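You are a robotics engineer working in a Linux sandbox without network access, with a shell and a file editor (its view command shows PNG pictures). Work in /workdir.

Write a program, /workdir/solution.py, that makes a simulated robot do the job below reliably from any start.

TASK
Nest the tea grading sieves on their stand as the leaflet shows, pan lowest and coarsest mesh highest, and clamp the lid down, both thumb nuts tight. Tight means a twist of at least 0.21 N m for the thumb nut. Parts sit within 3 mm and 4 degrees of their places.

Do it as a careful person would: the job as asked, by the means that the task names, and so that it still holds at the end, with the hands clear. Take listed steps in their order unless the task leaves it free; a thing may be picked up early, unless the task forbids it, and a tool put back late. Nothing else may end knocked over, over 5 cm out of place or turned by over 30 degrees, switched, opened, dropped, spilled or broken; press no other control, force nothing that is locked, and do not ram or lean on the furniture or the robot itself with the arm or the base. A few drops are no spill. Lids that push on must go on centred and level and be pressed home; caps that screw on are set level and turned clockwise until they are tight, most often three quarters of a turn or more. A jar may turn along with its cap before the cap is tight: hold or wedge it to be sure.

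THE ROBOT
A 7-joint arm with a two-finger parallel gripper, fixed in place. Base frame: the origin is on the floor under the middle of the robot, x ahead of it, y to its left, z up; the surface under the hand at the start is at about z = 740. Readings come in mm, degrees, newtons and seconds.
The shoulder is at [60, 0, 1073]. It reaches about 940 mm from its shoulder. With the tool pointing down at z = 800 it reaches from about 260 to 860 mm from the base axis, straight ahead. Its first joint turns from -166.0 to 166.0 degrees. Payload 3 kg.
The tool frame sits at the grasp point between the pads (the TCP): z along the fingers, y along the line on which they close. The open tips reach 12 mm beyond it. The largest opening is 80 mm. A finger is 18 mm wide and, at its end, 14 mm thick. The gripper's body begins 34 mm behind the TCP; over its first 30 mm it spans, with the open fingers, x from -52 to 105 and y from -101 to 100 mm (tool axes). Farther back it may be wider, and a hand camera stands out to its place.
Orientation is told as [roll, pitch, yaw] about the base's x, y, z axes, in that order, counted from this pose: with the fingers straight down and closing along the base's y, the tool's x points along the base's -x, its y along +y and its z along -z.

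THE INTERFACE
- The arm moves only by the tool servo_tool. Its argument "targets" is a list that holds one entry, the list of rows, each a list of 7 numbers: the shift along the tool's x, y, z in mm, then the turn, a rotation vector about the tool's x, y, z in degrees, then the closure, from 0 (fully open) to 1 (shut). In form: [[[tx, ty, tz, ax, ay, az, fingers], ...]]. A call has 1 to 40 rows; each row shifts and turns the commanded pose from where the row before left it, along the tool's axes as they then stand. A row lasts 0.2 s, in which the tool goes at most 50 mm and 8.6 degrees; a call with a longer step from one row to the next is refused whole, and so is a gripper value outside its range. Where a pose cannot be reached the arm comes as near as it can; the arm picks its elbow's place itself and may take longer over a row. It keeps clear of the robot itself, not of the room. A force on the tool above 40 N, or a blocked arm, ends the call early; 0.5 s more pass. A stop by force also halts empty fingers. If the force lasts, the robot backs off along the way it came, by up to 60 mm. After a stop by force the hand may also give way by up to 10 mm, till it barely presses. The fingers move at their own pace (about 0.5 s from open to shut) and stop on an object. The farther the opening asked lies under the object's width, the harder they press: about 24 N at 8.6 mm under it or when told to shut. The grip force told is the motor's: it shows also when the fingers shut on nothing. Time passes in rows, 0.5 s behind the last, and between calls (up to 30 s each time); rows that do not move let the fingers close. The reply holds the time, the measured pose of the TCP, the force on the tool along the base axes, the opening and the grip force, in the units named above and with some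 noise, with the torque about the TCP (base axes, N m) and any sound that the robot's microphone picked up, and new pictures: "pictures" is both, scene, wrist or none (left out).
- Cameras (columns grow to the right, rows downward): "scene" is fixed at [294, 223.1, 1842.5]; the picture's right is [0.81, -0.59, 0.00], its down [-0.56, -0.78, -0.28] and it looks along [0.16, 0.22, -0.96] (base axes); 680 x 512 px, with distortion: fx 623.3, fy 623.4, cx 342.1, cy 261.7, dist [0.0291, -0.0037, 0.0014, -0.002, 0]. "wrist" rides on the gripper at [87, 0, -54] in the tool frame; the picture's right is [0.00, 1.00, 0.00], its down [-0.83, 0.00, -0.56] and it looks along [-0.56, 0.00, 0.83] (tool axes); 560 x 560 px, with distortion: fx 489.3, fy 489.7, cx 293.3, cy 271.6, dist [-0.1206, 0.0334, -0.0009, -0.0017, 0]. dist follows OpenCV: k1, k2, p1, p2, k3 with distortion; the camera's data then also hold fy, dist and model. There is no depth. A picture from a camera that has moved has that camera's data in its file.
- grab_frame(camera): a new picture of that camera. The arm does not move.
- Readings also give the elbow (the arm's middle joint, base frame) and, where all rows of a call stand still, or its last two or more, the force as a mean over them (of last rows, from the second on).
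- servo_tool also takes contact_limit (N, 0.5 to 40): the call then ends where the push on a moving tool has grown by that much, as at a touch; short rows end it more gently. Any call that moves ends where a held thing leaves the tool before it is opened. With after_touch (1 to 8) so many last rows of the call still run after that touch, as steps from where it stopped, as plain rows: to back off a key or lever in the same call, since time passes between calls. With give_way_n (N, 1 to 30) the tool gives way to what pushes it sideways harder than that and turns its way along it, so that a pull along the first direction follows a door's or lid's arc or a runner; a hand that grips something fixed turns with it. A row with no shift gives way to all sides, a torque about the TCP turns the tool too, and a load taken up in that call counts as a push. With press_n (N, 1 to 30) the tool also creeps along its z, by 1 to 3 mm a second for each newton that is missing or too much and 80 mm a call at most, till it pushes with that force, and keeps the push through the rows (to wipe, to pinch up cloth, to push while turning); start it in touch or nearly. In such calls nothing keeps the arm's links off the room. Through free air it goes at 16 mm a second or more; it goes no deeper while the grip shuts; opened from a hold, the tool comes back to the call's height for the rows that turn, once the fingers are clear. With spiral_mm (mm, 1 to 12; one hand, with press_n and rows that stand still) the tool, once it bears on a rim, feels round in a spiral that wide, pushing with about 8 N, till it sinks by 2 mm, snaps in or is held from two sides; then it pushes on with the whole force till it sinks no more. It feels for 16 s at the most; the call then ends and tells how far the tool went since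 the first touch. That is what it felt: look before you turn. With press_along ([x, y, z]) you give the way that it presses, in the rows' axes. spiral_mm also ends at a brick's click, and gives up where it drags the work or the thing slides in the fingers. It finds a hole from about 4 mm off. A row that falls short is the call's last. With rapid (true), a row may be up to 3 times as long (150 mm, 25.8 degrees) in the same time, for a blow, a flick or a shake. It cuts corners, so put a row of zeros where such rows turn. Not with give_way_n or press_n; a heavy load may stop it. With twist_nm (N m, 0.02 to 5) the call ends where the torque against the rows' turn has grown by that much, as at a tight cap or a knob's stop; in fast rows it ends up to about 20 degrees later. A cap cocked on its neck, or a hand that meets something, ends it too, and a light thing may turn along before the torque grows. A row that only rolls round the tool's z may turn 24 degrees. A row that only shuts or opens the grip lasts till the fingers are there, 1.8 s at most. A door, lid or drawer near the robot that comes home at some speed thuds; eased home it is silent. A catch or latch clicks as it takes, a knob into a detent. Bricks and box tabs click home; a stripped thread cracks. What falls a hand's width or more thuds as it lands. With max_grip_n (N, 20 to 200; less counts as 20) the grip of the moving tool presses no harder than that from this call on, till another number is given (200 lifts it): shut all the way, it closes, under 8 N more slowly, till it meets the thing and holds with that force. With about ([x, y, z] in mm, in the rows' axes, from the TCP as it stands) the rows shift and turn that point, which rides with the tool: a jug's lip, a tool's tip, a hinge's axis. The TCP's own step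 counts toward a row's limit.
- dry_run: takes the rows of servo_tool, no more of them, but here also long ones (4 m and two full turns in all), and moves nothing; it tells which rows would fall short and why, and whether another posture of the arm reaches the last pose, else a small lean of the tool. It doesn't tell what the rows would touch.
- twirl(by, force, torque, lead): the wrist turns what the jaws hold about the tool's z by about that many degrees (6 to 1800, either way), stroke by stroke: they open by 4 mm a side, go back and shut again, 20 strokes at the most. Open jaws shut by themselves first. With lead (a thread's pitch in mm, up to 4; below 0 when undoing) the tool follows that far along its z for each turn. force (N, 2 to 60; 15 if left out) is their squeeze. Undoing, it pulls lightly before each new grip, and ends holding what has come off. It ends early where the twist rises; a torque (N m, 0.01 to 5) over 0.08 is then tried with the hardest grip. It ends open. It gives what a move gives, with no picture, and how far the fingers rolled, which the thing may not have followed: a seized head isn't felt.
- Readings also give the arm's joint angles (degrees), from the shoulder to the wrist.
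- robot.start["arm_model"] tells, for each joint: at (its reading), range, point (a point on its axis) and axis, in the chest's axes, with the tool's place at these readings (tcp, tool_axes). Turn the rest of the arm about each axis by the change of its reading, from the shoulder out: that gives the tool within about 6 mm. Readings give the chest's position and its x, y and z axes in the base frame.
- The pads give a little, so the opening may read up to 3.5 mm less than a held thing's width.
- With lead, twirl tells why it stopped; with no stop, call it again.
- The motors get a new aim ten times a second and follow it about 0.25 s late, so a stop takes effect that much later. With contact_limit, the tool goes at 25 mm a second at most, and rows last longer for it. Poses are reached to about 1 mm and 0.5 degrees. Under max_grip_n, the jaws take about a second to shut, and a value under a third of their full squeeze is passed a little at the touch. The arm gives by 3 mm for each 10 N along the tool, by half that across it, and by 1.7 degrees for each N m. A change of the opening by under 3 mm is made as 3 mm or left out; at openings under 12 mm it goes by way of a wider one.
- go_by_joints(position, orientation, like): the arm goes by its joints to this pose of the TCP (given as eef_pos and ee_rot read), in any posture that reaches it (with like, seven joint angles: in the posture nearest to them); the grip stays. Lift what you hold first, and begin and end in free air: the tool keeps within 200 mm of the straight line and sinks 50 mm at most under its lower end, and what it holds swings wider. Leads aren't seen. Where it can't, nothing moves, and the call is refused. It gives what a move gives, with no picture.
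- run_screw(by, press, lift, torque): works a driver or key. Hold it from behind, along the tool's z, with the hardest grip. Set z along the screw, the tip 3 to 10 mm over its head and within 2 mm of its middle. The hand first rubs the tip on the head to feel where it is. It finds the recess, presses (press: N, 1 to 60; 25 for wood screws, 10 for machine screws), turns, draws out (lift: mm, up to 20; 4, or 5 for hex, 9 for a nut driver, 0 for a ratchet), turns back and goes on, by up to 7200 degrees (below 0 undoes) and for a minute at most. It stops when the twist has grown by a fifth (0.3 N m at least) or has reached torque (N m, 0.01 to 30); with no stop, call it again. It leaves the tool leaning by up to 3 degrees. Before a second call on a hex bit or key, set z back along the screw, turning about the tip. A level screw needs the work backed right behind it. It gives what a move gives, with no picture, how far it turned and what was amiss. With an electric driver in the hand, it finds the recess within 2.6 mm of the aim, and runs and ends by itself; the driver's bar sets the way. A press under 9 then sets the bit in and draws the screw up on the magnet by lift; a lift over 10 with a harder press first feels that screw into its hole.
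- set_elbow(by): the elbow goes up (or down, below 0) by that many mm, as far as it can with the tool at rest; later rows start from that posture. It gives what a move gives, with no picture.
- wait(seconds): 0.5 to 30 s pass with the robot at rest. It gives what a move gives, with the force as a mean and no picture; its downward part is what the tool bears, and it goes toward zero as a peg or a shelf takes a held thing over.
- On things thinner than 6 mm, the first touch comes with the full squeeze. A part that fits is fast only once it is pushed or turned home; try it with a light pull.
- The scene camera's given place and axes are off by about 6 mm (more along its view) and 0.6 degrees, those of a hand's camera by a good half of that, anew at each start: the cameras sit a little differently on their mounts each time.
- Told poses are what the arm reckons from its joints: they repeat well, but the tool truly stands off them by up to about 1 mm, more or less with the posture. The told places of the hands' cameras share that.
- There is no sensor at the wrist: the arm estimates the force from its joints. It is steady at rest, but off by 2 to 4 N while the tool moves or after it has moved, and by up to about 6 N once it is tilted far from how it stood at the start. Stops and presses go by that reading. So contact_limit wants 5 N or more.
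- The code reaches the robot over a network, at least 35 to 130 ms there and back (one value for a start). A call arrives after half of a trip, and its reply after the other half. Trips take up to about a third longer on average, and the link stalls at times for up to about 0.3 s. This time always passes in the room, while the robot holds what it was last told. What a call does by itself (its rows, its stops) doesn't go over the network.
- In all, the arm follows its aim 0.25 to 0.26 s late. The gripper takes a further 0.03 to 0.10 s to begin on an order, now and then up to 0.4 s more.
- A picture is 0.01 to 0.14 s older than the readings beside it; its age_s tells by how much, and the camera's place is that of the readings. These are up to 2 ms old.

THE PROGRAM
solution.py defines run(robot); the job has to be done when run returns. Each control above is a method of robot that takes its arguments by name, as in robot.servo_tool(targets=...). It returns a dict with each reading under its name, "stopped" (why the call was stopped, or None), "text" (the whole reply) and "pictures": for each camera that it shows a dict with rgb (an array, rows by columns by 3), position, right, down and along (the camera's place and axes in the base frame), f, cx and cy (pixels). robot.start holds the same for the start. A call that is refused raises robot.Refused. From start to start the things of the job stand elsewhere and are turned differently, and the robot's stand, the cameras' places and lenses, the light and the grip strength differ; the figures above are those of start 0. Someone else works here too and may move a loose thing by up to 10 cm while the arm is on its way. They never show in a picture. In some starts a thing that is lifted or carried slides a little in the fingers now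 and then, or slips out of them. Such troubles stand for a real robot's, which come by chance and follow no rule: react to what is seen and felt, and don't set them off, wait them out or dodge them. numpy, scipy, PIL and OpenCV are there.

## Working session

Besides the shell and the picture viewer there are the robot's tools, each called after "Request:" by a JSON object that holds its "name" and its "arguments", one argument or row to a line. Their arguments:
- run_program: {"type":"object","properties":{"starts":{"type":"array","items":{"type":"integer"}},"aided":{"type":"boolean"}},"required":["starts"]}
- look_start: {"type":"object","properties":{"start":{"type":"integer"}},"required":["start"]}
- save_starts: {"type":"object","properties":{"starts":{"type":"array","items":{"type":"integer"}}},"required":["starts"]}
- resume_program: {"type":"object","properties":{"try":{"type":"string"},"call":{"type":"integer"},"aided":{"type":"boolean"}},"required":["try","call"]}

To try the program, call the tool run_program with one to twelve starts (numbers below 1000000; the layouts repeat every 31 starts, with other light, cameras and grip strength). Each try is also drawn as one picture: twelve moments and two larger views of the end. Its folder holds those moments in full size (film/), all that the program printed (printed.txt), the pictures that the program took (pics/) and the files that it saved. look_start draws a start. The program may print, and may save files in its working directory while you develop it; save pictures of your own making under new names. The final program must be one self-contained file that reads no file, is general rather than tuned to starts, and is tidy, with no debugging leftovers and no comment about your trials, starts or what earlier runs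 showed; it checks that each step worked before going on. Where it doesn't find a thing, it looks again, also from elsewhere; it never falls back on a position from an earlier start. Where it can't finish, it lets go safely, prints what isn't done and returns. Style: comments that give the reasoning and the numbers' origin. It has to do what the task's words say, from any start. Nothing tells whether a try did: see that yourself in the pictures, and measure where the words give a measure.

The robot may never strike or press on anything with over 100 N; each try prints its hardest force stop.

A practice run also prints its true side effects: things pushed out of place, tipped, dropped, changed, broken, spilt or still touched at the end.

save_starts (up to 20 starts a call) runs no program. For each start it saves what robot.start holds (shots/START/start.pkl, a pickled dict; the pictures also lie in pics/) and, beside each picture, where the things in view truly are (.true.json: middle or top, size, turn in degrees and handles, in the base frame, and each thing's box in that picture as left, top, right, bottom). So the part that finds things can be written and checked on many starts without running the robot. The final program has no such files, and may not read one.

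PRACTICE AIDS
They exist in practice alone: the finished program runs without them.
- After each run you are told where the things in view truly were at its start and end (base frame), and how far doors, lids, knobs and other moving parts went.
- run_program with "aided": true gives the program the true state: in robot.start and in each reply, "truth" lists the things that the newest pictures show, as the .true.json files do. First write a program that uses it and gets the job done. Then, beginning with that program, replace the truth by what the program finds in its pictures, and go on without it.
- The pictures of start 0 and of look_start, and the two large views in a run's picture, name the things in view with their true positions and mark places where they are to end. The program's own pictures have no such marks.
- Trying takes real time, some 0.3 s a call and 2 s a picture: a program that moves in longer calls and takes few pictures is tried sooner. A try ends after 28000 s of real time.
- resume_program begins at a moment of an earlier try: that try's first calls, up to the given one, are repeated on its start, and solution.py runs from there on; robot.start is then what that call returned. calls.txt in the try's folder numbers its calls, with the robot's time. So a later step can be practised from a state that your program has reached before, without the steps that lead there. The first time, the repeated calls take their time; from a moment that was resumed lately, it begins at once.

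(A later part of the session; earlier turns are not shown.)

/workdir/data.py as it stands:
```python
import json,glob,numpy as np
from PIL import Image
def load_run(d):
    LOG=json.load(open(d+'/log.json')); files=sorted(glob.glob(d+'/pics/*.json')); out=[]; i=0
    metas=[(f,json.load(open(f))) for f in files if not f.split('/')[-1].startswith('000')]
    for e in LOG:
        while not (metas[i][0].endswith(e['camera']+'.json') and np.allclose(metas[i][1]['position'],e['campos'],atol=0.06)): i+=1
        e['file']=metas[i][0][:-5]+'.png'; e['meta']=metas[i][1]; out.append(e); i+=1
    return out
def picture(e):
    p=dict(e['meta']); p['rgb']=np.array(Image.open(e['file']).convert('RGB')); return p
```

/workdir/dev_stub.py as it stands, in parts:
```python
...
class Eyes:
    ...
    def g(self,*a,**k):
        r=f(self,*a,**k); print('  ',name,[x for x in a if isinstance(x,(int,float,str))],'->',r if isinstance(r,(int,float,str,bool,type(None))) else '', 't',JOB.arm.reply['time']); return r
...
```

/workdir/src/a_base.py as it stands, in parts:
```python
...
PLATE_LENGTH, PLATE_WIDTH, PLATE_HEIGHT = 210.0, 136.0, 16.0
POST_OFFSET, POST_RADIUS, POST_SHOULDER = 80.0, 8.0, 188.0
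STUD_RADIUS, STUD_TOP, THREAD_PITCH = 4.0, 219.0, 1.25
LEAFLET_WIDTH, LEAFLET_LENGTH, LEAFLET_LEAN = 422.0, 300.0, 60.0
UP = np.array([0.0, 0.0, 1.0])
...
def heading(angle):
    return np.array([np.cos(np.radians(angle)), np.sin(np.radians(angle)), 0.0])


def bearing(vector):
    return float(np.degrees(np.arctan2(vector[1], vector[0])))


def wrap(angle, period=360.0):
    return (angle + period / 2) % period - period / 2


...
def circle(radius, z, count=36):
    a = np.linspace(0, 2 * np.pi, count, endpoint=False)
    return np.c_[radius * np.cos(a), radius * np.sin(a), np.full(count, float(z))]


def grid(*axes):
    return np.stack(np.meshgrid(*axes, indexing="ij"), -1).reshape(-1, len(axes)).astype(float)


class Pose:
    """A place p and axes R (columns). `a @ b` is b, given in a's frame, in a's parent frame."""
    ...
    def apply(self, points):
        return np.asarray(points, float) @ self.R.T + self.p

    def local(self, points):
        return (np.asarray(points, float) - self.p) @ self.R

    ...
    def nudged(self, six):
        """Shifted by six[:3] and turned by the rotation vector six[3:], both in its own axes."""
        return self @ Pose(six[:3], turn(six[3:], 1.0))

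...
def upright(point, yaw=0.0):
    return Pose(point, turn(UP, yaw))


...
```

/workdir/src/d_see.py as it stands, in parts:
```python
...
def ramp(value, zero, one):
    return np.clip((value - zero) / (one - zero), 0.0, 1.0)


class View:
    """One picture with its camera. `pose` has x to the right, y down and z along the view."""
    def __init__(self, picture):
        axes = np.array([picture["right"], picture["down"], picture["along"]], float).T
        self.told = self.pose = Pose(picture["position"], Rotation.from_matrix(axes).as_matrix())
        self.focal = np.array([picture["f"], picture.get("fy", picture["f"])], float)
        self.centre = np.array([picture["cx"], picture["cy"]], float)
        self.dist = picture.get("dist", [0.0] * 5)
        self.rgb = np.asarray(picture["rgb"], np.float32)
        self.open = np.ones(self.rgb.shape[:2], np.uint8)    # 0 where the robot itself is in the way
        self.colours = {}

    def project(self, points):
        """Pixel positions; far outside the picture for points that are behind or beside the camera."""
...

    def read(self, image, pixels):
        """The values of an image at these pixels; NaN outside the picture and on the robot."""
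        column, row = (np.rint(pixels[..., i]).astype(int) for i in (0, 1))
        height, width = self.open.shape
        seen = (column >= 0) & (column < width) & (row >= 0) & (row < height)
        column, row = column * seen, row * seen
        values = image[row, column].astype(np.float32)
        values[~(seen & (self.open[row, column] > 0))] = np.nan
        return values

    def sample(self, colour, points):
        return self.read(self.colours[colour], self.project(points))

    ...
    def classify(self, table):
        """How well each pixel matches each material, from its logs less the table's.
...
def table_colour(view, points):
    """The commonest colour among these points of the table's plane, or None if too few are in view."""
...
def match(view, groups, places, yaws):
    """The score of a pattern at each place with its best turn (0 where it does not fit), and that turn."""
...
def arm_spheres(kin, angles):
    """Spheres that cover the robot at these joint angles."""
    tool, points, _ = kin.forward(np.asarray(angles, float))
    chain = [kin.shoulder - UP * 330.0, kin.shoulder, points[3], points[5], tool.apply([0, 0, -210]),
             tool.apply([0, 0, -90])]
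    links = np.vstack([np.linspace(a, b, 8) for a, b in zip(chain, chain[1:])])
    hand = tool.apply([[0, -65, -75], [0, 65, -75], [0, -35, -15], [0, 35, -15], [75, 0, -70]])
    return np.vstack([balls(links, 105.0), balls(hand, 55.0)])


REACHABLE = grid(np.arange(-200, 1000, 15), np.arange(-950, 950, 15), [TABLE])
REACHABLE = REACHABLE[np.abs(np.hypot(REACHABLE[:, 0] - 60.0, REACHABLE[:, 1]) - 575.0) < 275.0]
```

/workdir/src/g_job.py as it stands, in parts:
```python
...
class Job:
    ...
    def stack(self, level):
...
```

View /workdir/v/s.png

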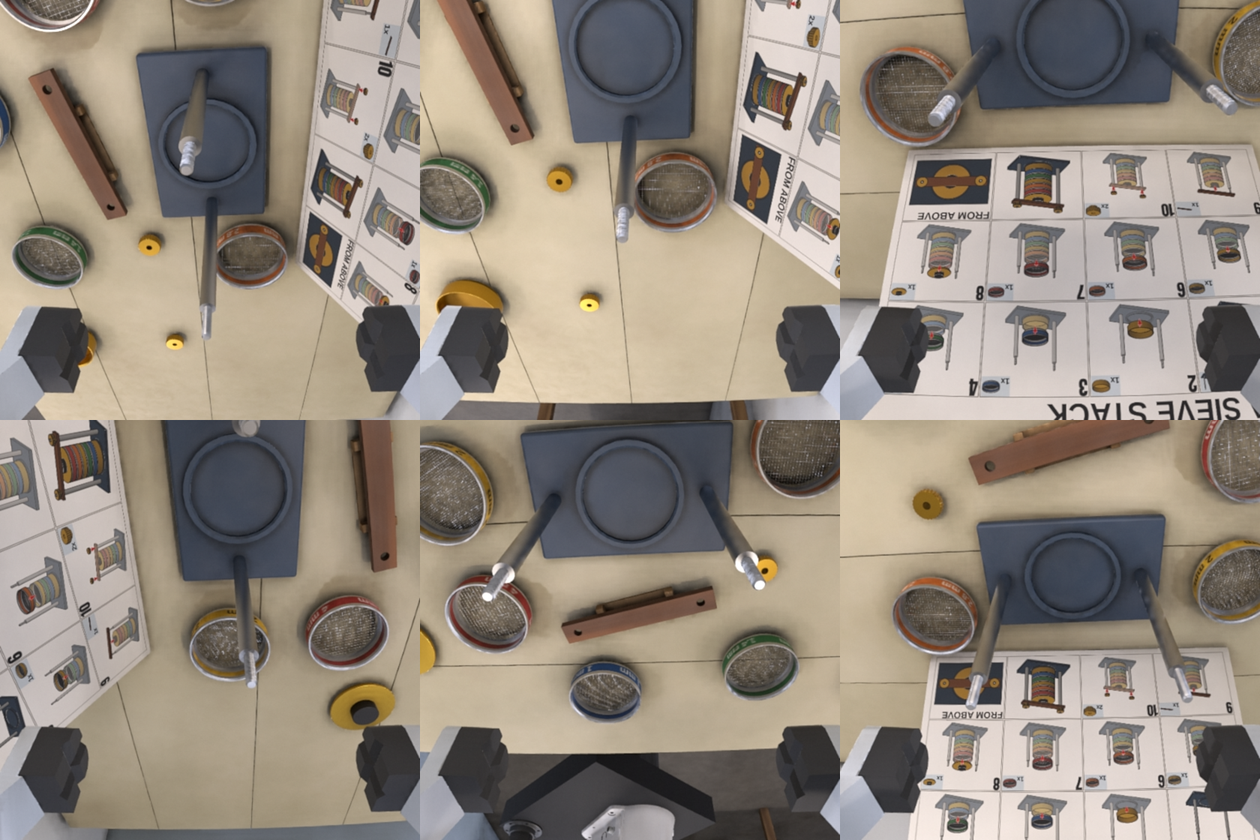

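View /workdir/v/s2.png

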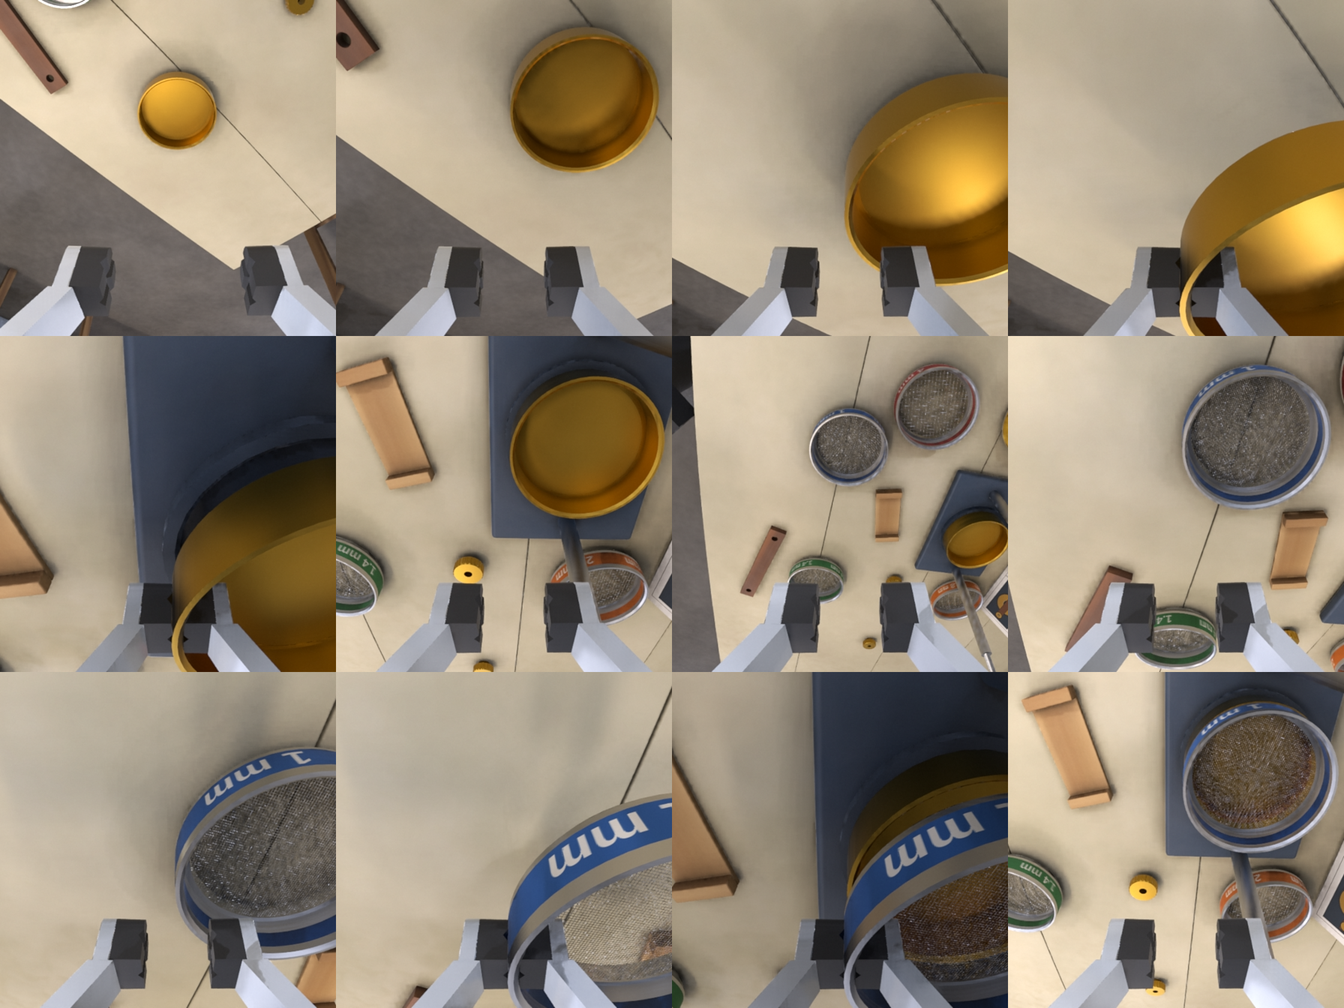

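```bash
cd /workdir && python3 - <<'E'
import cv2,numpy as np
P='runs/013_start41/pics/'
def c(f,x0,y0,w,h,k): return cv2.resize(cv2.imread(P+f+'_wrist.png')[y0:y0+h,x0:x0+w],None,fx=k,fy=k,interpolation=cv2.INTER_CUBIC)
a=c('015',60,0,433,250,3); b=np.hstack([c('095',290,30,260,260,2.5),c('005',170,50,216,217,3)[:650]])
w=min(a.shape[1],b.shape[1]); cv2.imwrite('v/s.png',np.vstack([a[:,:w],b[:,:w]]))
E
```

```text
(no output)
```

View /workdir/v/s.png

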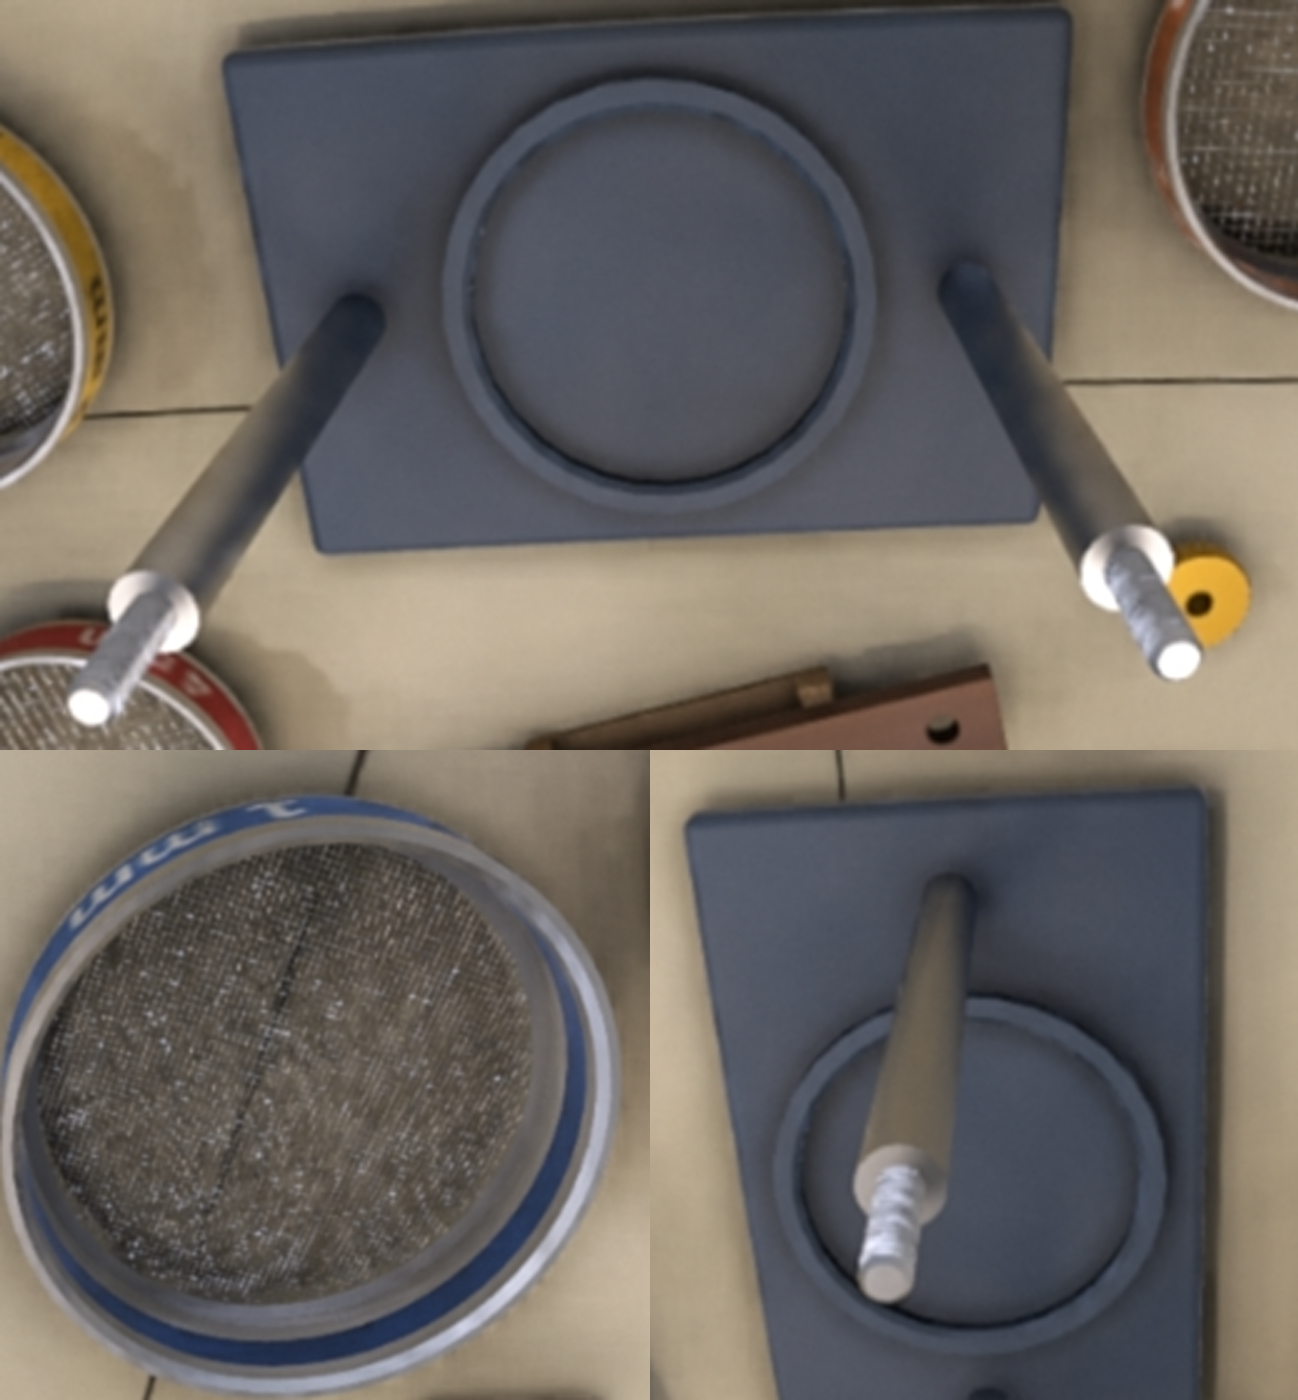

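```bash
cd /workdir && cat > src/e_fit.py <<'E'

# ----------------------------------------------------------------------------------------------
# Exact poses: the edges that a thing should show are fitted to those in the picture
# ----------------------------------------------------------------------------------------------
class Edge:
    """Points on an edge, with its direction and the way out across it.

    With a material, the edge is taken only where that lies inside and not outside. One without is
    used in the last rounds of a fit alone, when it can no longer be mistaken for its neighbour.
    """

    def __init__(self, points, along, out, material=None, tag=""):
        self.points, self.material, self.tag = np.asarray(points, float), material, tag
        self.along, self.out = (np.broadcast_to(v, self.points.shape) for v in (along, out))


def arc(eye, radius, z, side, material=None, out=(1, 0), centre=(0, 0, 0), tag=""):
    """The part of a level circle that `eye` sees; `out` is given as (radial, upward).

    side: "near" or "far" as the outer wall there faces the eye or not, "all", or the rim (radius, z)
    through which an inner wall is seen.
    """
    radial = circle(1.0, 0.0, int(np.clip(3 * radius, 20, 150)))
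    points = radial * radius + UP * z
    sight = eye - centre - points
    facing = (radial * sight).sum(1) / np.linalg.norm(sight, axis=1)
    if isinstance(side, str):
        keep = {"near": facing > 0.12, "far": facing < -0.03, "all": facing < 2.0}[side]
    else:
        crossing = points + sight * (side[1] - z) / np.maximum(sight[:, 2:], 1.0)
        keep = (facing < -0.15) & (np.hypot(crossing[:, 0], crossing[:, 1]) < side[0])
    radial = radial[keep]
    return Edge(points[keep] + centre, np.cross(UP, radial), out[0] * radial + out[1] * UP, material, tag)


def flanks(eye, radius, low, high, material=None, centre=(0, 0, 0), tag=""):
    """The two upright outlines of a cylinder."""
    sight = eye - centre
    spread = np.degrees(np.arccos(min(1.0, radius / max(np.hypot(sight[0], sight[1]), 1e-6))))
    heights = np.linspace(low, high, 2 + int((high - low) / 4))
    radial = np.repeat([heading(bearing(sight) + s * spread) for s in (-1, 1)], len(heights), axis=0)
    return Edge(radial * radius + np.outer(np.tile(heights, 2), UP) + centre, UP, radial, material, tag)


def box_outline(eye, half_x, half_y, low, high, material, tag=""):
    """The outline of a box: its upper edges where a side faces away, its lower edges where one faces the eye."""
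    edges = []
    for out, reach, span in (((1, 0, 0), half_x, half_y), ((-1, 0, 0), half_x, half_y),
                             ((0, 1, 0), half_y, half_x), ((0, -1, 0), half_y, half_x)):
        out = np.array(out, float)
        along, near = np.cross(UP, out), eye @ out > reach
        points = out * reach + UP * (low if near else high) + np.outer(np.arange(4 - span, span - 3.9, 3.0), along)
        edges.append(Edge(points, along, out, material, tag + (" near" if near else " far") + (" x" if out[0] else " y")))
    return edges


def post_edges(eye, side):
    centre = np.array([0.0, side * POST_OFFSET, 0.0])
    return [flanks(eye, POST_RADIUS, 90.0, POST_SHOULDER - 4, centre=centre, tag="post"),
            arc(eye, POST_RADIUS, POST_SHOULDER, "near", centre=centre, tag="shoulder"),
            flanks(eye, STUD_RADIUS, POST_SHOULDER + 12, STUD_TOP - 4, centre=centre, tag="stud"),
            arc(eye, STUD_TIP, STUD_TOP, "all", centre=centre, tag="tip")]


def stand_edges(eye):
    return (box_outline(eye, PLATE_WIDTH / 2, PLATE_LENGTH / 2, PLATE_FEET, PLATE_HEIGHT - 0.5, "slate", "plate")
            + [arc(eye, SEAT_OUTER, SEAT_TOP, "all", tag="seat outer"), arc(eye, SEAT_INNER, SEAT_TOP, "all", tag="seat inner")]
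            + post_edges(eye, -1) + post_edges(eye, 1))


def find_edges(view, pose, edges, reach):
    """Looks across each edge point for the edge in the picture, up to `reach` pixels away.

    Returns the points that are in view, their pixels and unit normals there, how far along the normal the
    edge was found (NaN for none), and the number of the edge that each belongs to.
    """
    number = np.concatenate([np.full(len(edge.points), i) for i, edge in enumerate(edges)])
    points, along, out = (np.vstack([getattr(edge, name) for edge in edges]) for name in ("points", "along", "out"))
    pixels = view.project(pose.apply(points))
    seen = view.inside(pixels, 4.0)
    number, points, along, out, pixels = (a[seen] for a in (number, points, along, out, pixels))
    if not seen.any():
        return points, pixels, pixels, np.zeros(0), number
    tangent = view.project(pose.apply(points + 0.3 * along)) - pixels
    normal = tangent[:, ::-1] * [1, -1] / np.maximum(np.linalg.norm(tangent, axis=1), 1e-9)[:, None]
    normal *= np.where(((view.project(pose.apply(points + 0.3 * out)) - pixels) * normal).sum(1) < 0, -1, 1)[:, None]
    # Samples lie half a pixel apart; the contrast is taken over 2 pixels, the material over 5.
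    offsets = np.arange(-reach - 3.0, reach + 3.01, 0.5)
    line = (pixels[:, None] + offsets[:, None] * normal[:, None]).astype(np.float32)
    colour = cv2.remap(view.smooth, line, None, cv2.INTER_LINEAR, borderMode=cv2.BORDER_REPLICATE)
    contrast = np.linalg.norm(colour[:, 7:-3] - colour[:, 3:-7], axis=2)
    peaks = (contrast[:, 1:-1] >= contrast[:, :-2]) & (contrast[:, 1:-1] > contrast[:, 2:]) & (contrast[:, 1:-1] > 5.0)
    score = peaks * np.sqrt(contrast[:, 1:-1]) * np.exp(-0.5 * (offsets[6:-6] / reach) ** 2)
    for material in {edge.material for edge in edges} - {None}:
        rows = np.isin(number, [i for i, edge in enumerate(edges) if edge.material == material])
        if rows.any():
            share = cv2.remap(view.material(material), line[rows], None, cv2.INTER_LINEAR, borderMode=cv2.BORDER_REPLICATE)
            score[rows] *= ramp(share[:, 1:-11] - share[:, 11:-1], 0.2, 0.7)
    row, best = np.arange(len(score)), score.argmax(1)
    before, at, after = (contrast[row, best + i] for i in range(3))
    found = offsets[6:-6][best] + 0.25 * (after - before) / np.maximum(2 * at - before - after, 1e-6)
    return points, pixels, normal, np.where(score[row, best] > 0, found, np.nan), number


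def fit(arrange, spread, reaches, start=None):
    """Finds the numbers that make the modelled edges lie on the seen ones.

    arrange(numbers) gives a list of (view, pose of the thing, function from the eye's place to its edges).
    `spread` is how far from 0 each number is expected to be. Returns the numbers, the share of the
    edge points with a material that then lie within 1.5 pixels of a seen edge, and how many those are.
    """
    spread = np.asarray(spread, float)
    numbers = np.zeros(len(spread)) if start is None else np.array(start, float)

    def pixels_at(numbers, points):
        return np.vstack([view.project(pose.apply(p)) for (view, pose, _), p in zip(arrange(numbers), points)])

    for reach in reaches:
        matches, sure = [], []
        for view, pose, model in arrange(numbers):
            edges = [edge for edge in model(pose.local(view.pose.p)) if edge.material or reach <= 3.0]
            matches.append(find_edges(view, pose, edges, reach))
            sure.append(np.array([edge.material is not None for edge in edges])[matches[-1][4]])
        points = [match[0] for match in matches]
        pixels, normal, found = (np.concatenate([match[i] for match in matches]) for i in (1, 2, 3))
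        sure, good = np.concatenate(sure), ~np.isnan(found)
        if good.sum() < 12:
            return numbers, 0.0, 0
        slopes = np.stack([((pixels_at(numbers + 0.02 * step, points) - pixels) * normal).sum(1) / 0.02
                           for step in np.eye(len(numbers))], axis=1)
        J, wanted, change = slopes[good], found[good], np.zeros(len(numbers))
        for scale in np.geomspace(reach, max(0.5, reach / 10), 5):
            # Neighbouring points share their errors, so each counts as if it were 1.5 pixels off.
            weights = 1.0 / (1.0 + ((wanted - J @ change) / scale) ** 2) ** 2 / 1.5 ** 2
            change = np.linalg.solve((J.T * weights) @ J + np.diag(spread ** -2),
                                     (J.T * weights) @ wanted - numbers / spread ** 2)
        numbers = numbers + change
    close = (np.abs(np.nan_to_num(found - slopes @ change, nan=99.0)) < 1.5) & sure
    return numbers, close.sum() / max(sure.sum(), 1), int(close.sum())
E
python3 - <<'E'
p='/workdir/src/d_see.py'; s=open(p).read()
s=s.replace('''        self.colours = {}

    def project''','''        self.smooth = cv2.GaussianBlur(self.rgb, (0, 0), 0.7)
        self.colours = {}

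    def project''')
s=s.replace('''    def sample(self, colour, points):''','''    def inside(self, pixels, margin):
        """Which pixels lie this far inside the picture and not on the robot."""
        within = (pixels > margin).all(-1) & (pixels < np.array(self.open.shape[::-1]) - 1 - margin).all(-1)
        return within & ~np.isnan(self.read(self.open, pixels))

    def material(self, name):
        return self.colours[name]

    def sample(self, colour, points):''')
s=s.replace('''    def read(self, image, pixels):''','''    def hide_fingers(self, tool, opening):
        for side in (-1, 1):
            ends = grid([-11, 11], side * (opening / 2 + np.array([-1.5, 16.0])), [13.0])
            roots = grid([-12, 12], side * (opening / 2 + np.array([-1.5, 34.0])), [-34.0])
            hull = cv2.convexHull(np.rint(self.project(tool.apply(np.vstack([ends, roots])))).astype(np.int32))
            cv2.fillConvexPoly(self.open, hull, 0)

    def read(self, image, pixels):''')
open(p,'w').write(s)
p='/workdir/src/a_base.py'; s=open(p).read()
s=s.replace('''STUD_RADIUS, STUD_TOP''','''PLATE_FEET, SEAT_OUTER, SEAT_INNER, SEAT_TOP, STUD_TIP = 2.0, 57.0, 50.0, 22.0, 3.0
STUD_RADIUS, STUD_TOP''')
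open(p,'w').write(s)
E
cat > off.py <<'E'
import sys,time,pickle,json,glob
from data import *
exec(''.join(open(f).read() for f in sorted(glob.glob('src/[a-e]_*.py'))))
np.set_printoptions(precision=2,suppress=True,linewidth=200)
KIND={'brass pan':'pan','sieve lid':'lid','thumb nut':'nut','clamp bar':'bar'}
RUNS=sorted(d[:-9] for d in glob.glob('runs/*/log.json'))
def tool(e): return Pose(e['p'],e['R'])
def view(e,table=None,mount=None):
    v=View(picture(e)); v.hide_fingers(tool(e),e['width'])
    if mount is not None: v.pose=v.told.nudged(mount)
    if table is not None: v.classify(table)
    return v
def tpose(t):
    foot=[*t['centre'][:2],t['foot_top_z'][0]]
    if t['name']=='sieve stand': return upright(foot,bearing(foot)+wrap(t['yaw']+90-bearing(foot),180))
    return upright(foot,t['yaw']+90 if t['name']=='clamp bar' else 0)
def draw(v,pose,model,k=1,reach=3):
    im=cv2.resize(v.rgb.astype(np.uint8),None,fx=k,fy=k,interpolation=cv2.INTER_CUBIC)
    P,px,n,f,num=find_edges(v,pose,model(pose.local(v.pose.p)),reach)
    for u,x in zip(px,f): cv2.circle(im,tuple(int(round((c+.5)*k-.5)) for c in u),1,(0,255,0) if abs(x)<1.5 else (255,0,0),-1)
    return im[...,::-1]
class Dims:
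    """regress residuals on radial and upward shifts of each edge"""
    def __init__(s): s.d={}
    def add(s,v,pose,model,reach=3):
        edges=model(pose.local(v.pose.p))
        for e in edges:
            if not len(e.points): continue
            P,px,n,f,num=find_edges(v,pose,[e],reach)
            if not len(P): continue
            keep=v.inside(v.project(pose.apply(e.points)),4.0); al=e.along[keep]
            rad=e.out[keep] if abs(al[0,2])>.5 else np.cross(al,UP)
            J=np.stack([((v.project(pose.apply(P+.1*d))-px)*n).sum(1)/.1 for d in (rad,UP)],1)
            s.d.setdefault(e.tag,[]).append(np.c_[J,f])
    def show(s):
        for k,l in s.d.items():
            A=np.vstack(l); g=~np.isnan(A[:,2]); J,f=A[g,:2],A[g,2]; x=np.zeros(2)
            for sc in (3,2,1,.7,.7):
                w=1/(1+((f-J@x)/sc)**2)**2; H=(J.T*w)@J+np.eye(2)*3; x=np.linalg.solve(H,(J.T*w)@f)
            r=f-J@x; print(f'{k:16s} n={len(A):6d} found {g.mean():.2f} within1 {(abs(r)<1).sum()/len(A):.2f} mad {np.median(abs(r)):.2f} bias {np.median(f):.2f}px  dr,dz={x} +-{3*np.sqrt(np.diag(np.linalg.inv(H)))}')
E
cat > t_cal.py <<'E'
from off import *
D=Dims(); CAL={}
for d in RUNS:
    L=load_run(d); S=[e for e in L if e['tag'].endswith('survey') and e['camera']=='wrist']
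    st=tpose([t for e in S for t in e['truth'] if t['name']=='sieve stand'][0]); t0=time.time()
    V=[view(e) for e in S]; tabs=np.array([table_colour(v,REACHABLE) for v in V]); tab=np.median(tabs,0)
    for v in V: v.classify(tab)
    def arrange(x,V=V):
        for v in V: v.pose=v.told.nudged(x[:6])
        pose=st@upright([x[6],x[7],0],x[8])
        return [(v,pose,stand_edges) for v in V]
    sp=[4,4,4,.5,.5,.5,20,20,5]
    x,q,n=fit(arrange,sp,(14,8,4,3,2,2),[0,0,0,0,0,0,3,-3,1])
    xs=[fit(lambda x:arrange(x,W),sp,(3,2,2),x)[0]-x for W in ([V[i] for i in (0,2,3)],[V[i] for i in (1,4,5)])]
    print(d,x,round(q,2),n,f'{time.time()-t0:.1f}s','\n    halves',xs[0],xs[1],'table',tab,tabs.std(0))
    for v,pose,m in arrange(x): D.add(v,pose,m)
    CAL[d]=dict(mount=x[:6],table=tab,stand=(pose.p,pose.R))
cv2.imwrite('v/s.png',np.hstack([draw(V[i],pose,stand_edges,2)[:750,150:850] for i in (0,4)]))
D.show(); pickle.dump(CAL,open('cal.pkl','wb'))
E
python3 t_cal.py
```

```text
runs/012_start40 [-2.64  3.57 -7.85  0.1   0.    0.07  0.91 -1.   -0.24] 0.81 861 0.7s 
    halves [-0.55 -0.18  0.26 -0.03  0.12 -0.12  0.1  -0.13  0.14] [-0.14 -0.64 -0.23 -0.06 -0.    0.08  0.2   0.11 -0.06] table [ 0.08 -0.23  5.16] [0.   0.01 0.05]
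runs/013_start41 [ 0.49  2.82 -3.2  -0.23 -0.37  0.34 -0.79 -0.42 -0.1 ] 0.77 821 0.5s 
    halves [-0.36  0.19 -0.06  0.02  0.1  -0.17  0.06 -0.14  0.19] [ 0.47  0.28  0.03  0.03 -0.12  0.18  0.17 -0.12 -0.23] table [ 0.08 -0.16  5.14] [0.   0.01 0.09]
runs/013_start42 [ 1.15  2.8  -5.96 -0.    0.2  -0.5   0.47 -0.78 -0.02] 0.81 879 0.5s 
    halves [-0.27  0.11  0.29  0.03  0.05 -0.06  0.02 -0.05  0.06] [ 0.15  0.15 -0.35 -0.   -0.04  0.09  0.   -0.07 -0.09] table [ 0.01 -0.22  4.94] [0.   0.01 0.12]
runs/013_start43 [-2.05  5.4  -0.32  0.24  0.3   0.27 -1.14  0.62 -0.07] 0.81 866 0.6s 
    halves [ 0.51 -0.37  0.03 -0.02 -0.09  0.06 -0.11  0.   -0.1 ] [-0.77 -0.26 -0.48 -0.05  0.06  0.13  0.09 -0.04 -0.13] table [ 0.1  -0.24  4.97] [0.   0.01 0.1 ]
runs/013_start44 [ 2.27  4.   -1.29 -0.29  0.06  0.36 -1.21  0.62 -0.37] 0.8 818 0.6s 
    halves [-0.51 -0.24  0.25 -0.03  0.05  0.07 -0.13 -0.02 -0.06] [ 0.54 -0.19 -0.56 -0.03 -0.08  0.07  0.22 -0.08 -0.08] table [ 0.08 -0.21  4.96] [0.01 0.01 0.12]
runs/013_start45 [ 1.72 -1.66 -7.01  0.36  0.22  0.03  0.12 -1.87 -0.15] 0.81 902 0.5s 
    halves [ 0.25 -0.54 -1.13 -0.06 -0.06  0.08 -0.19 -0.14 -0.12] [-0.15  0.66  0.05  0.08  0.02  0.04 -0.01  0.04 -0.01] table [ 0.12 -0.27  4.93] [0.   0.01 0.08]
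runs/013_start46 [ 0.14  1.95  1.52 -0.05  0.09  0.19 -1.47 -0.33 -0.38] 0.77 808 0.5s 
    halves [-0.91  0.81  0.71  0.14  0.16 -0.13  0.07  0.    0.15] [ 0.38  0.45 -0.32  0.04 -0.05  0.02  0.01  0.03  0.05] table [ 0.13 -0.26  4.88] [0.   0.01 0.1 ]
plate far x      n=  3724 found 0.98 within1 0.93 mad 0.16 bias 0.01px  dr,dz=[0.02 0.  ] +-[0.1 0.3]
plate near y     n=   301 found 0.90 within1 0.88 mad 0.32 bias -2.24px  dr,dz=[-1.62  0.58] +-[0.35 1.63]
plate far y      n=  2549 found 0.83 within1 0.80 mad 0.15 bias 0.09px  dr,dz=[-0.06  0.42] +-[0.15 0.38]
seat outer       n=  5884 found 0.98 within1 0.92 mad 0.19 bias -0.38px  dr,dz=[-1.05  3.55] +-[0.05 0.18]
seat inner       n=  6100 found 0.99 within1 0.67 mad 0.60 bias -0.09px  dr,dz=[ 0.1  -0.75] +-[0.06 0.21]
post             n=  3604 found 0.98 within1 0.82 mad 0.39 bias -0.97px  dr,dz=[-0.6  0. ] +-[0.04 1.73]
shoulder         n=   697 found 0.57 within1 0.22 mad 1.35 bias 0.10px  dr,dz=[-0.17 -0.78] +-[0.36 0.88]
stud             n=   735 found 0.98 within1 0.80 mad 0.45 bias -0.10px  dr,dz=[-0.04 -0.  ] +-[0.07 1.73]
tip              n=  1487 found 0.80 within1 0.30 mad 1.37 bias 0.16px  dr,dz=[0.09 0.07] +-[0.1  0.21]
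plate near x     n=   901 found 0.99 within1 0.93 mad 0.28 bias -2.01px  dr,dz=[-0.07  5.64] +-[0.17 0.63]
```

```bash
cd /workdir && ls -la . src runs && cat TODO.txt && cat build.py && cat src/a_base.py
```

```text
.:
total 196
drwxr-xr-x  8 agent agent  4096 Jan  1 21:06 .
drwxr-xr-x 22 root  root   4096 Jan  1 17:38 ..
-rw-r--r--  1 agent agent   117 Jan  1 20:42 TODO.txt
-rw-r--r--  1 agent agent   241 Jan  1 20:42 build.py
-rw-r--r--  1 agent agent  2337 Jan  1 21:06 cal.pkl
-rw-r--r--  1 agent agent  1672 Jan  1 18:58 camlib.py
-rw-r--r--  1 agent agent   610 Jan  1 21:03 data.py
-rw-r--r--  1 agent agent   671 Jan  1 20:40 dbg1.py
-rw-r--r--  1 agent agent  5632 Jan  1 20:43 dev_stub.py
-rw-r--r--  1 agent agent  1328 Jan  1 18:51 e1.py
-rw-r--r--  1 agent agent  1951 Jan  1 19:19 e2.py
-rw-r--r--  1 agent agent  2527 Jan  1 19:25 e3.py
-rw-r--r--  1 agent agent   633 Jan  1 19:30 e4.py
-rw-r--r--  1 agent agent  2910 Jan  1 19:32 e5.py
-rw-r--r--  1 agent agent  1158 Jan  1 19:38 e6.py
-rw-r--r--  1 agent agent   592 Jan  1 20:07 e7.py
-rw-r--r--  1 agent agent  2205 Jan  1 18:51 lib0.py
-rw-r--r--  1 agent agent  4252 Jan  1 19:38 lib1.py
-rw-r--r--  1 agent agent  2281 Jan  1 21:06 off.py
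-rw-r--r--  1 agent agent  3107 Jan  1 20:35 offplan.py
drwxr-xr-x  2 agent agent  4096 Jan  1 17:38 pics
drwxr-xr-x 18 agent agent  4096 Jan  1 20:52 runs
-rw-r--r--  1 agent agent   542 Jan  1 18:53 sheet.py
drwxr-xr-x 42 agent agent  4096 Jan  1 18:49 shots
-rw-r--r--  1 agent agent 53393 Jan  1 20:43 solution.py
drwxr-xr-x  2 agent agent  4096 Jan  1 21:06 src
-rw-r--r--  1 agent agent  1813 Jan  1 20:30 st1.py
drwxr-xr-x  3 agent agent  4096 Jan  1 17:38 start0
-rw-r--r--  1 agent agent   697 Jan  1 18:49 summary.py
-rw-r--r--  1 agent agent  1103 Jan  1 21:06 t_cal.py
-rw-r--r--  1 agent agent  1714 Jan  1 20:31 t_det.py
-rw-r--r--  1 agent agent  1234 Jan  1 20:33 t_leaf.py
-rw-r--r--  1 agent agent   243 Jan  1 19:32 tr.py
drwxr-xr-x  2 agent agent  4096 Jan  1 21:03 v

runs:
total 72
drwxr-xr-x 18 agent agent 4096 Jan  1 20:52 .
drwxr-xr-x  8 agent agent 4096 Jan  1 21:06 ..
drwxr-xr-x  3 agent agent 4096 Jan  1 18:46 002_start1
drwxr-xr-x  4 agent agent 4096 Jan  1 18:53 004_start1
drwxr-xr-x  4 agent agent 4096 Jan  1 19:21 005_start9
drwxr-xr-x  4 agent agent 4096 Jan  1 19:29 006_start9
drwxr-xr-x  4 agent agent 4096 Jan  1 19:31 007_start1
drwxr-xr-x  4 agent agent 4096 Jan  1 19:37 008_start9
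drwxr-xr-x  4 agent agent 4096 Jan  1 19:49 009_start9
drwxr-xr-x  4 agent agent 4096 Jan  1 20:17 010_start9
drwxr-xr-x  4 agent agent 4096 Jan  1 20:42 011_start40
drwxr-xr-x  4 agent agent 4096 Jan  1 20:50 012_start40
drwxr-xr-x  4 agent agent 4096 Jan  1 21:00 013_start41
drwxr-xr-x  4 agent agent 4096 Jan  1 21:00 013_start42
drwxr-xr-x  4 agent agent 4096 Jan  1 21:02 013_start43
drwxr-xr-x  4 agent agent 4096 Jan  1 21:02 013_start44
drwxr-xr-x  4 agent agent 4096 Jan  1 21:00 013_start45
drwxr-xr-x  4 agent agent 4096 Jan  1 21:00 013_start46

src:
total 76
drwxr-xr-x 2 agent agent  4096 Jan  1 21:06 .
drwxr-xr-x 8 agent agent  4096 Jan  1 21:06 ..
-rw-r--r-- 1 agent agent  5115 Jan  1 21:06 a_base.py
-rw-r--r-- 1 agent agent  7199 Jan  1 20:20 b_arm.py
-rw-r--r-- 1 agent agent 15108 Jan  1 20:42 c_plan.py
-rw-r--r-- 1 agent agent 11590 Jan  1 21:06 d_see.py
-rw-r--r-- 1 agent agent  8429 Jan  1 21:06 e_fit.py
-rw-r--r-- 1 agent agent  9669 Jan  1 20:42 g_job.py
- layout 17: nut behind right post, no grip with conservative wrist model
- check colour<->mesh order in all layouts
import sys,glob
src=''.join(open(f).read() for f in sorted(glob.glob('src/*.py')))
for f in sys.argv[1:]: src+='\n\n'+open(f).read()
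compile(src,'solution.py','exec'); open('solution.py','w').write(src); print(len(src.splitlines()),'lines')
"""Nest the tea sieves on their stand, put the lid and the clamp bar on, and tighten both thumb nuts.

Lengths are in mm, angles in degrees and forces in N, in the base frame unless a name says otherwise.
"""
import itertools

import cv2
import numpy as np
from scipy.spatial.transform import Rotation

# ----------------------------------------------------------------------------------------------
# The kit. Sizes are those of the parts, measured in close pictures; heights count from a part's foot.
# ----------------------------------------------------------------------------------------------
TABLE = 740.0                                # the work surface, as the robot's description gives it
# The leaflet's order. The bands read 1, 1.4, 2, 2.8 and 4 mm, so the coarsest mesh ends highest.
STACK = ("pan", "blue sieve", "green sieve", "yellow sieve", "orange sieve", "red sieve", "lid")
RING_RADIUS, RING_HEIGHT = 52.0, 32.0
SKIRT = 8.0                                  # the narrower foot that enters the ring below
PITCH = RING_HEIGHT - SKIRT                  # what each nested ring adds to the stack
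WALL_RADIUS = 50.5                           # the middle of a ring's 3 mm wall
LID_PLATE, LID_HEIGHT, KNOB_RADIUS = 11.0, 27.0, 21.0
BAR_LENGTH, BAR_WIDTH, BAR_HEIGHT, BAR_HOLE = 196.0, 28.0, 10.0, 5.0
REST_LENGTH, REST_WIDTH, REST_HEIGHT = 100.0, 40.0, 13.0
NUT_RADIUS, NUT_BOSS, NUT_HEIGHT, NUT_HOLE = 16.0, 6.0, 17.0, 4.2
PLATE_LENGTH, PLATE_WIDTH, PLATE_HEIGHT = 210.0, 136.0, 16.0
POST_OFFSET, POST_RADIUS, POST_SHOULDER = 80.0, 8.0, 188.0
PLATE_FEET, SEAT_OUTER, SEAT_INNER, SEAT_TOP, STUD_TIP = 2.0, 57.0, 50.0, 22.0, 3.0
STUD_RADIUS, STUD_TOP, THREAD_PITCH = 4.0, 219.0, 1.25
LEAFLET_WIDTH, LEAFLET_LENGTH, LEAFLET_LEAN = 422.0, 300.0, 60.0

UP = np.array([0.0, 0.0, 1.0])
TOOL_DOWN = np.diag([-1.0, 1.0, -1.0])       # the tool's axes at roll = pitch = yaw = 0


class Trouble(Exception):
    """A step did not work out; the caller may look again and repeat it."""


# ----------------------------------------------------------------------------------------------
# Geometry
# ----------------------------------------------------------------------------------------------
def turn(axis, angle):
    return Rotation.from_rotvec(np.asarray(axis, float) * angle, degrees=True).as_matrix()


def heading(angle):
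    return np.array([np.cos(np.radians(angle)), np.sin(np.radians(angle)), 0.0])


def bearing(vector):
    return float(np.degrees(np.arctan2(vector[1], vector[0])))


def wrap(angle, period=360.0):
    return (angle + period / 2) % period - period / 2


def gap(a, b):
    """The distance between two points as seen from above."""
    return float(np.hypot(a[0] - b[0], a[1] - b[1]))


def at_height(point, z):
    return np.array([point[0], point[1], z], float)


def circle(radius, z, count=36):
    a = np.linspace(0, 2 * np.pi, count, endpoint=False)
    return np.c_[radius * np.cos(a), radius * np.sin(a), np.full(count, float(z))]


def grid(*axes):
    return np.stack(np.meshgrid(*axes, indexing="ij"), -1).reshape(-1, len(axes)).astype(float)


class Pose:
    """A place p and axes R (columns). `a @ b` is b, given in a's frame, in a's parent frame."""

    def __init__(self, p, R=None):
        self.p = np.array(p, float)
        self.R = np.eye(3) if R is None else np.array(R, float)

    def __matmul__(self, other):
        return Pose(self.p + self.R @ other.p, self.R @ other.R)

    def inverse(self):
        return Pose(-self.R.T @ self.p, self.R.T)

    def apply(self, points):
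        return np.asarray(points, float) @ self.R.T + self.p

    def local(self, points):
        return (np.asarray(points, float) - self.p) @ self.R

    def shifted(self, by):
        return Pose(self.p + by, self.R)

    def at(self, z):
        return Pose(at_height(self.p, z), self.R)

    def nudged(self, six):
        """Shifted by six[:3] and turned by the rotation vector six[3:], both in its own axes."""
        return self @ Pose(six[:3], turn(six[3:], 1.0))

    def angle_to(self, other):
        return float(np.degrees(Rotation.from_matrix(self.R.T @ other.R).magnitude()))

    def towards(self, other, share):
        vector = Rotation.from_matrix(self.R.T @ other.R).as_rotvec(degrees=True)
        return Pose(self.p + share * (other.p - self.p), self.R @ turn(vector, share))

    @property
    def yaw(self):
        """The turn about the vertical, for a part and for the tool alike."""
        return bearing(self.R[:, 1]) - 90.0

    @property
    def tilt(self):
        return float(np.degrees(np.arccos(min(1.0, abs(self.R[2, 2])))))


def upright(point, yaw=0.0):
    return Pose(point, turn(UP, yaw))


def tool_down(point, yaw):
    return Pose(point, turn(UP, yaw) @ TOOL_DOWN)


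def steps(poses, shift, angle):
    """The poses that cut the way through `poses` into steps of at most this shift and angle."""
    out = []
    for a, b in zip(poses, poses[1:]):
        count = int(np.ceil(max(np.linalg.norm(b.p - a.p) / shift, a.angle_to(b) / angle, 1e-6)))
        out += [a.towards(b, (i + 1) / count) for i in range(count)]
    return out
```

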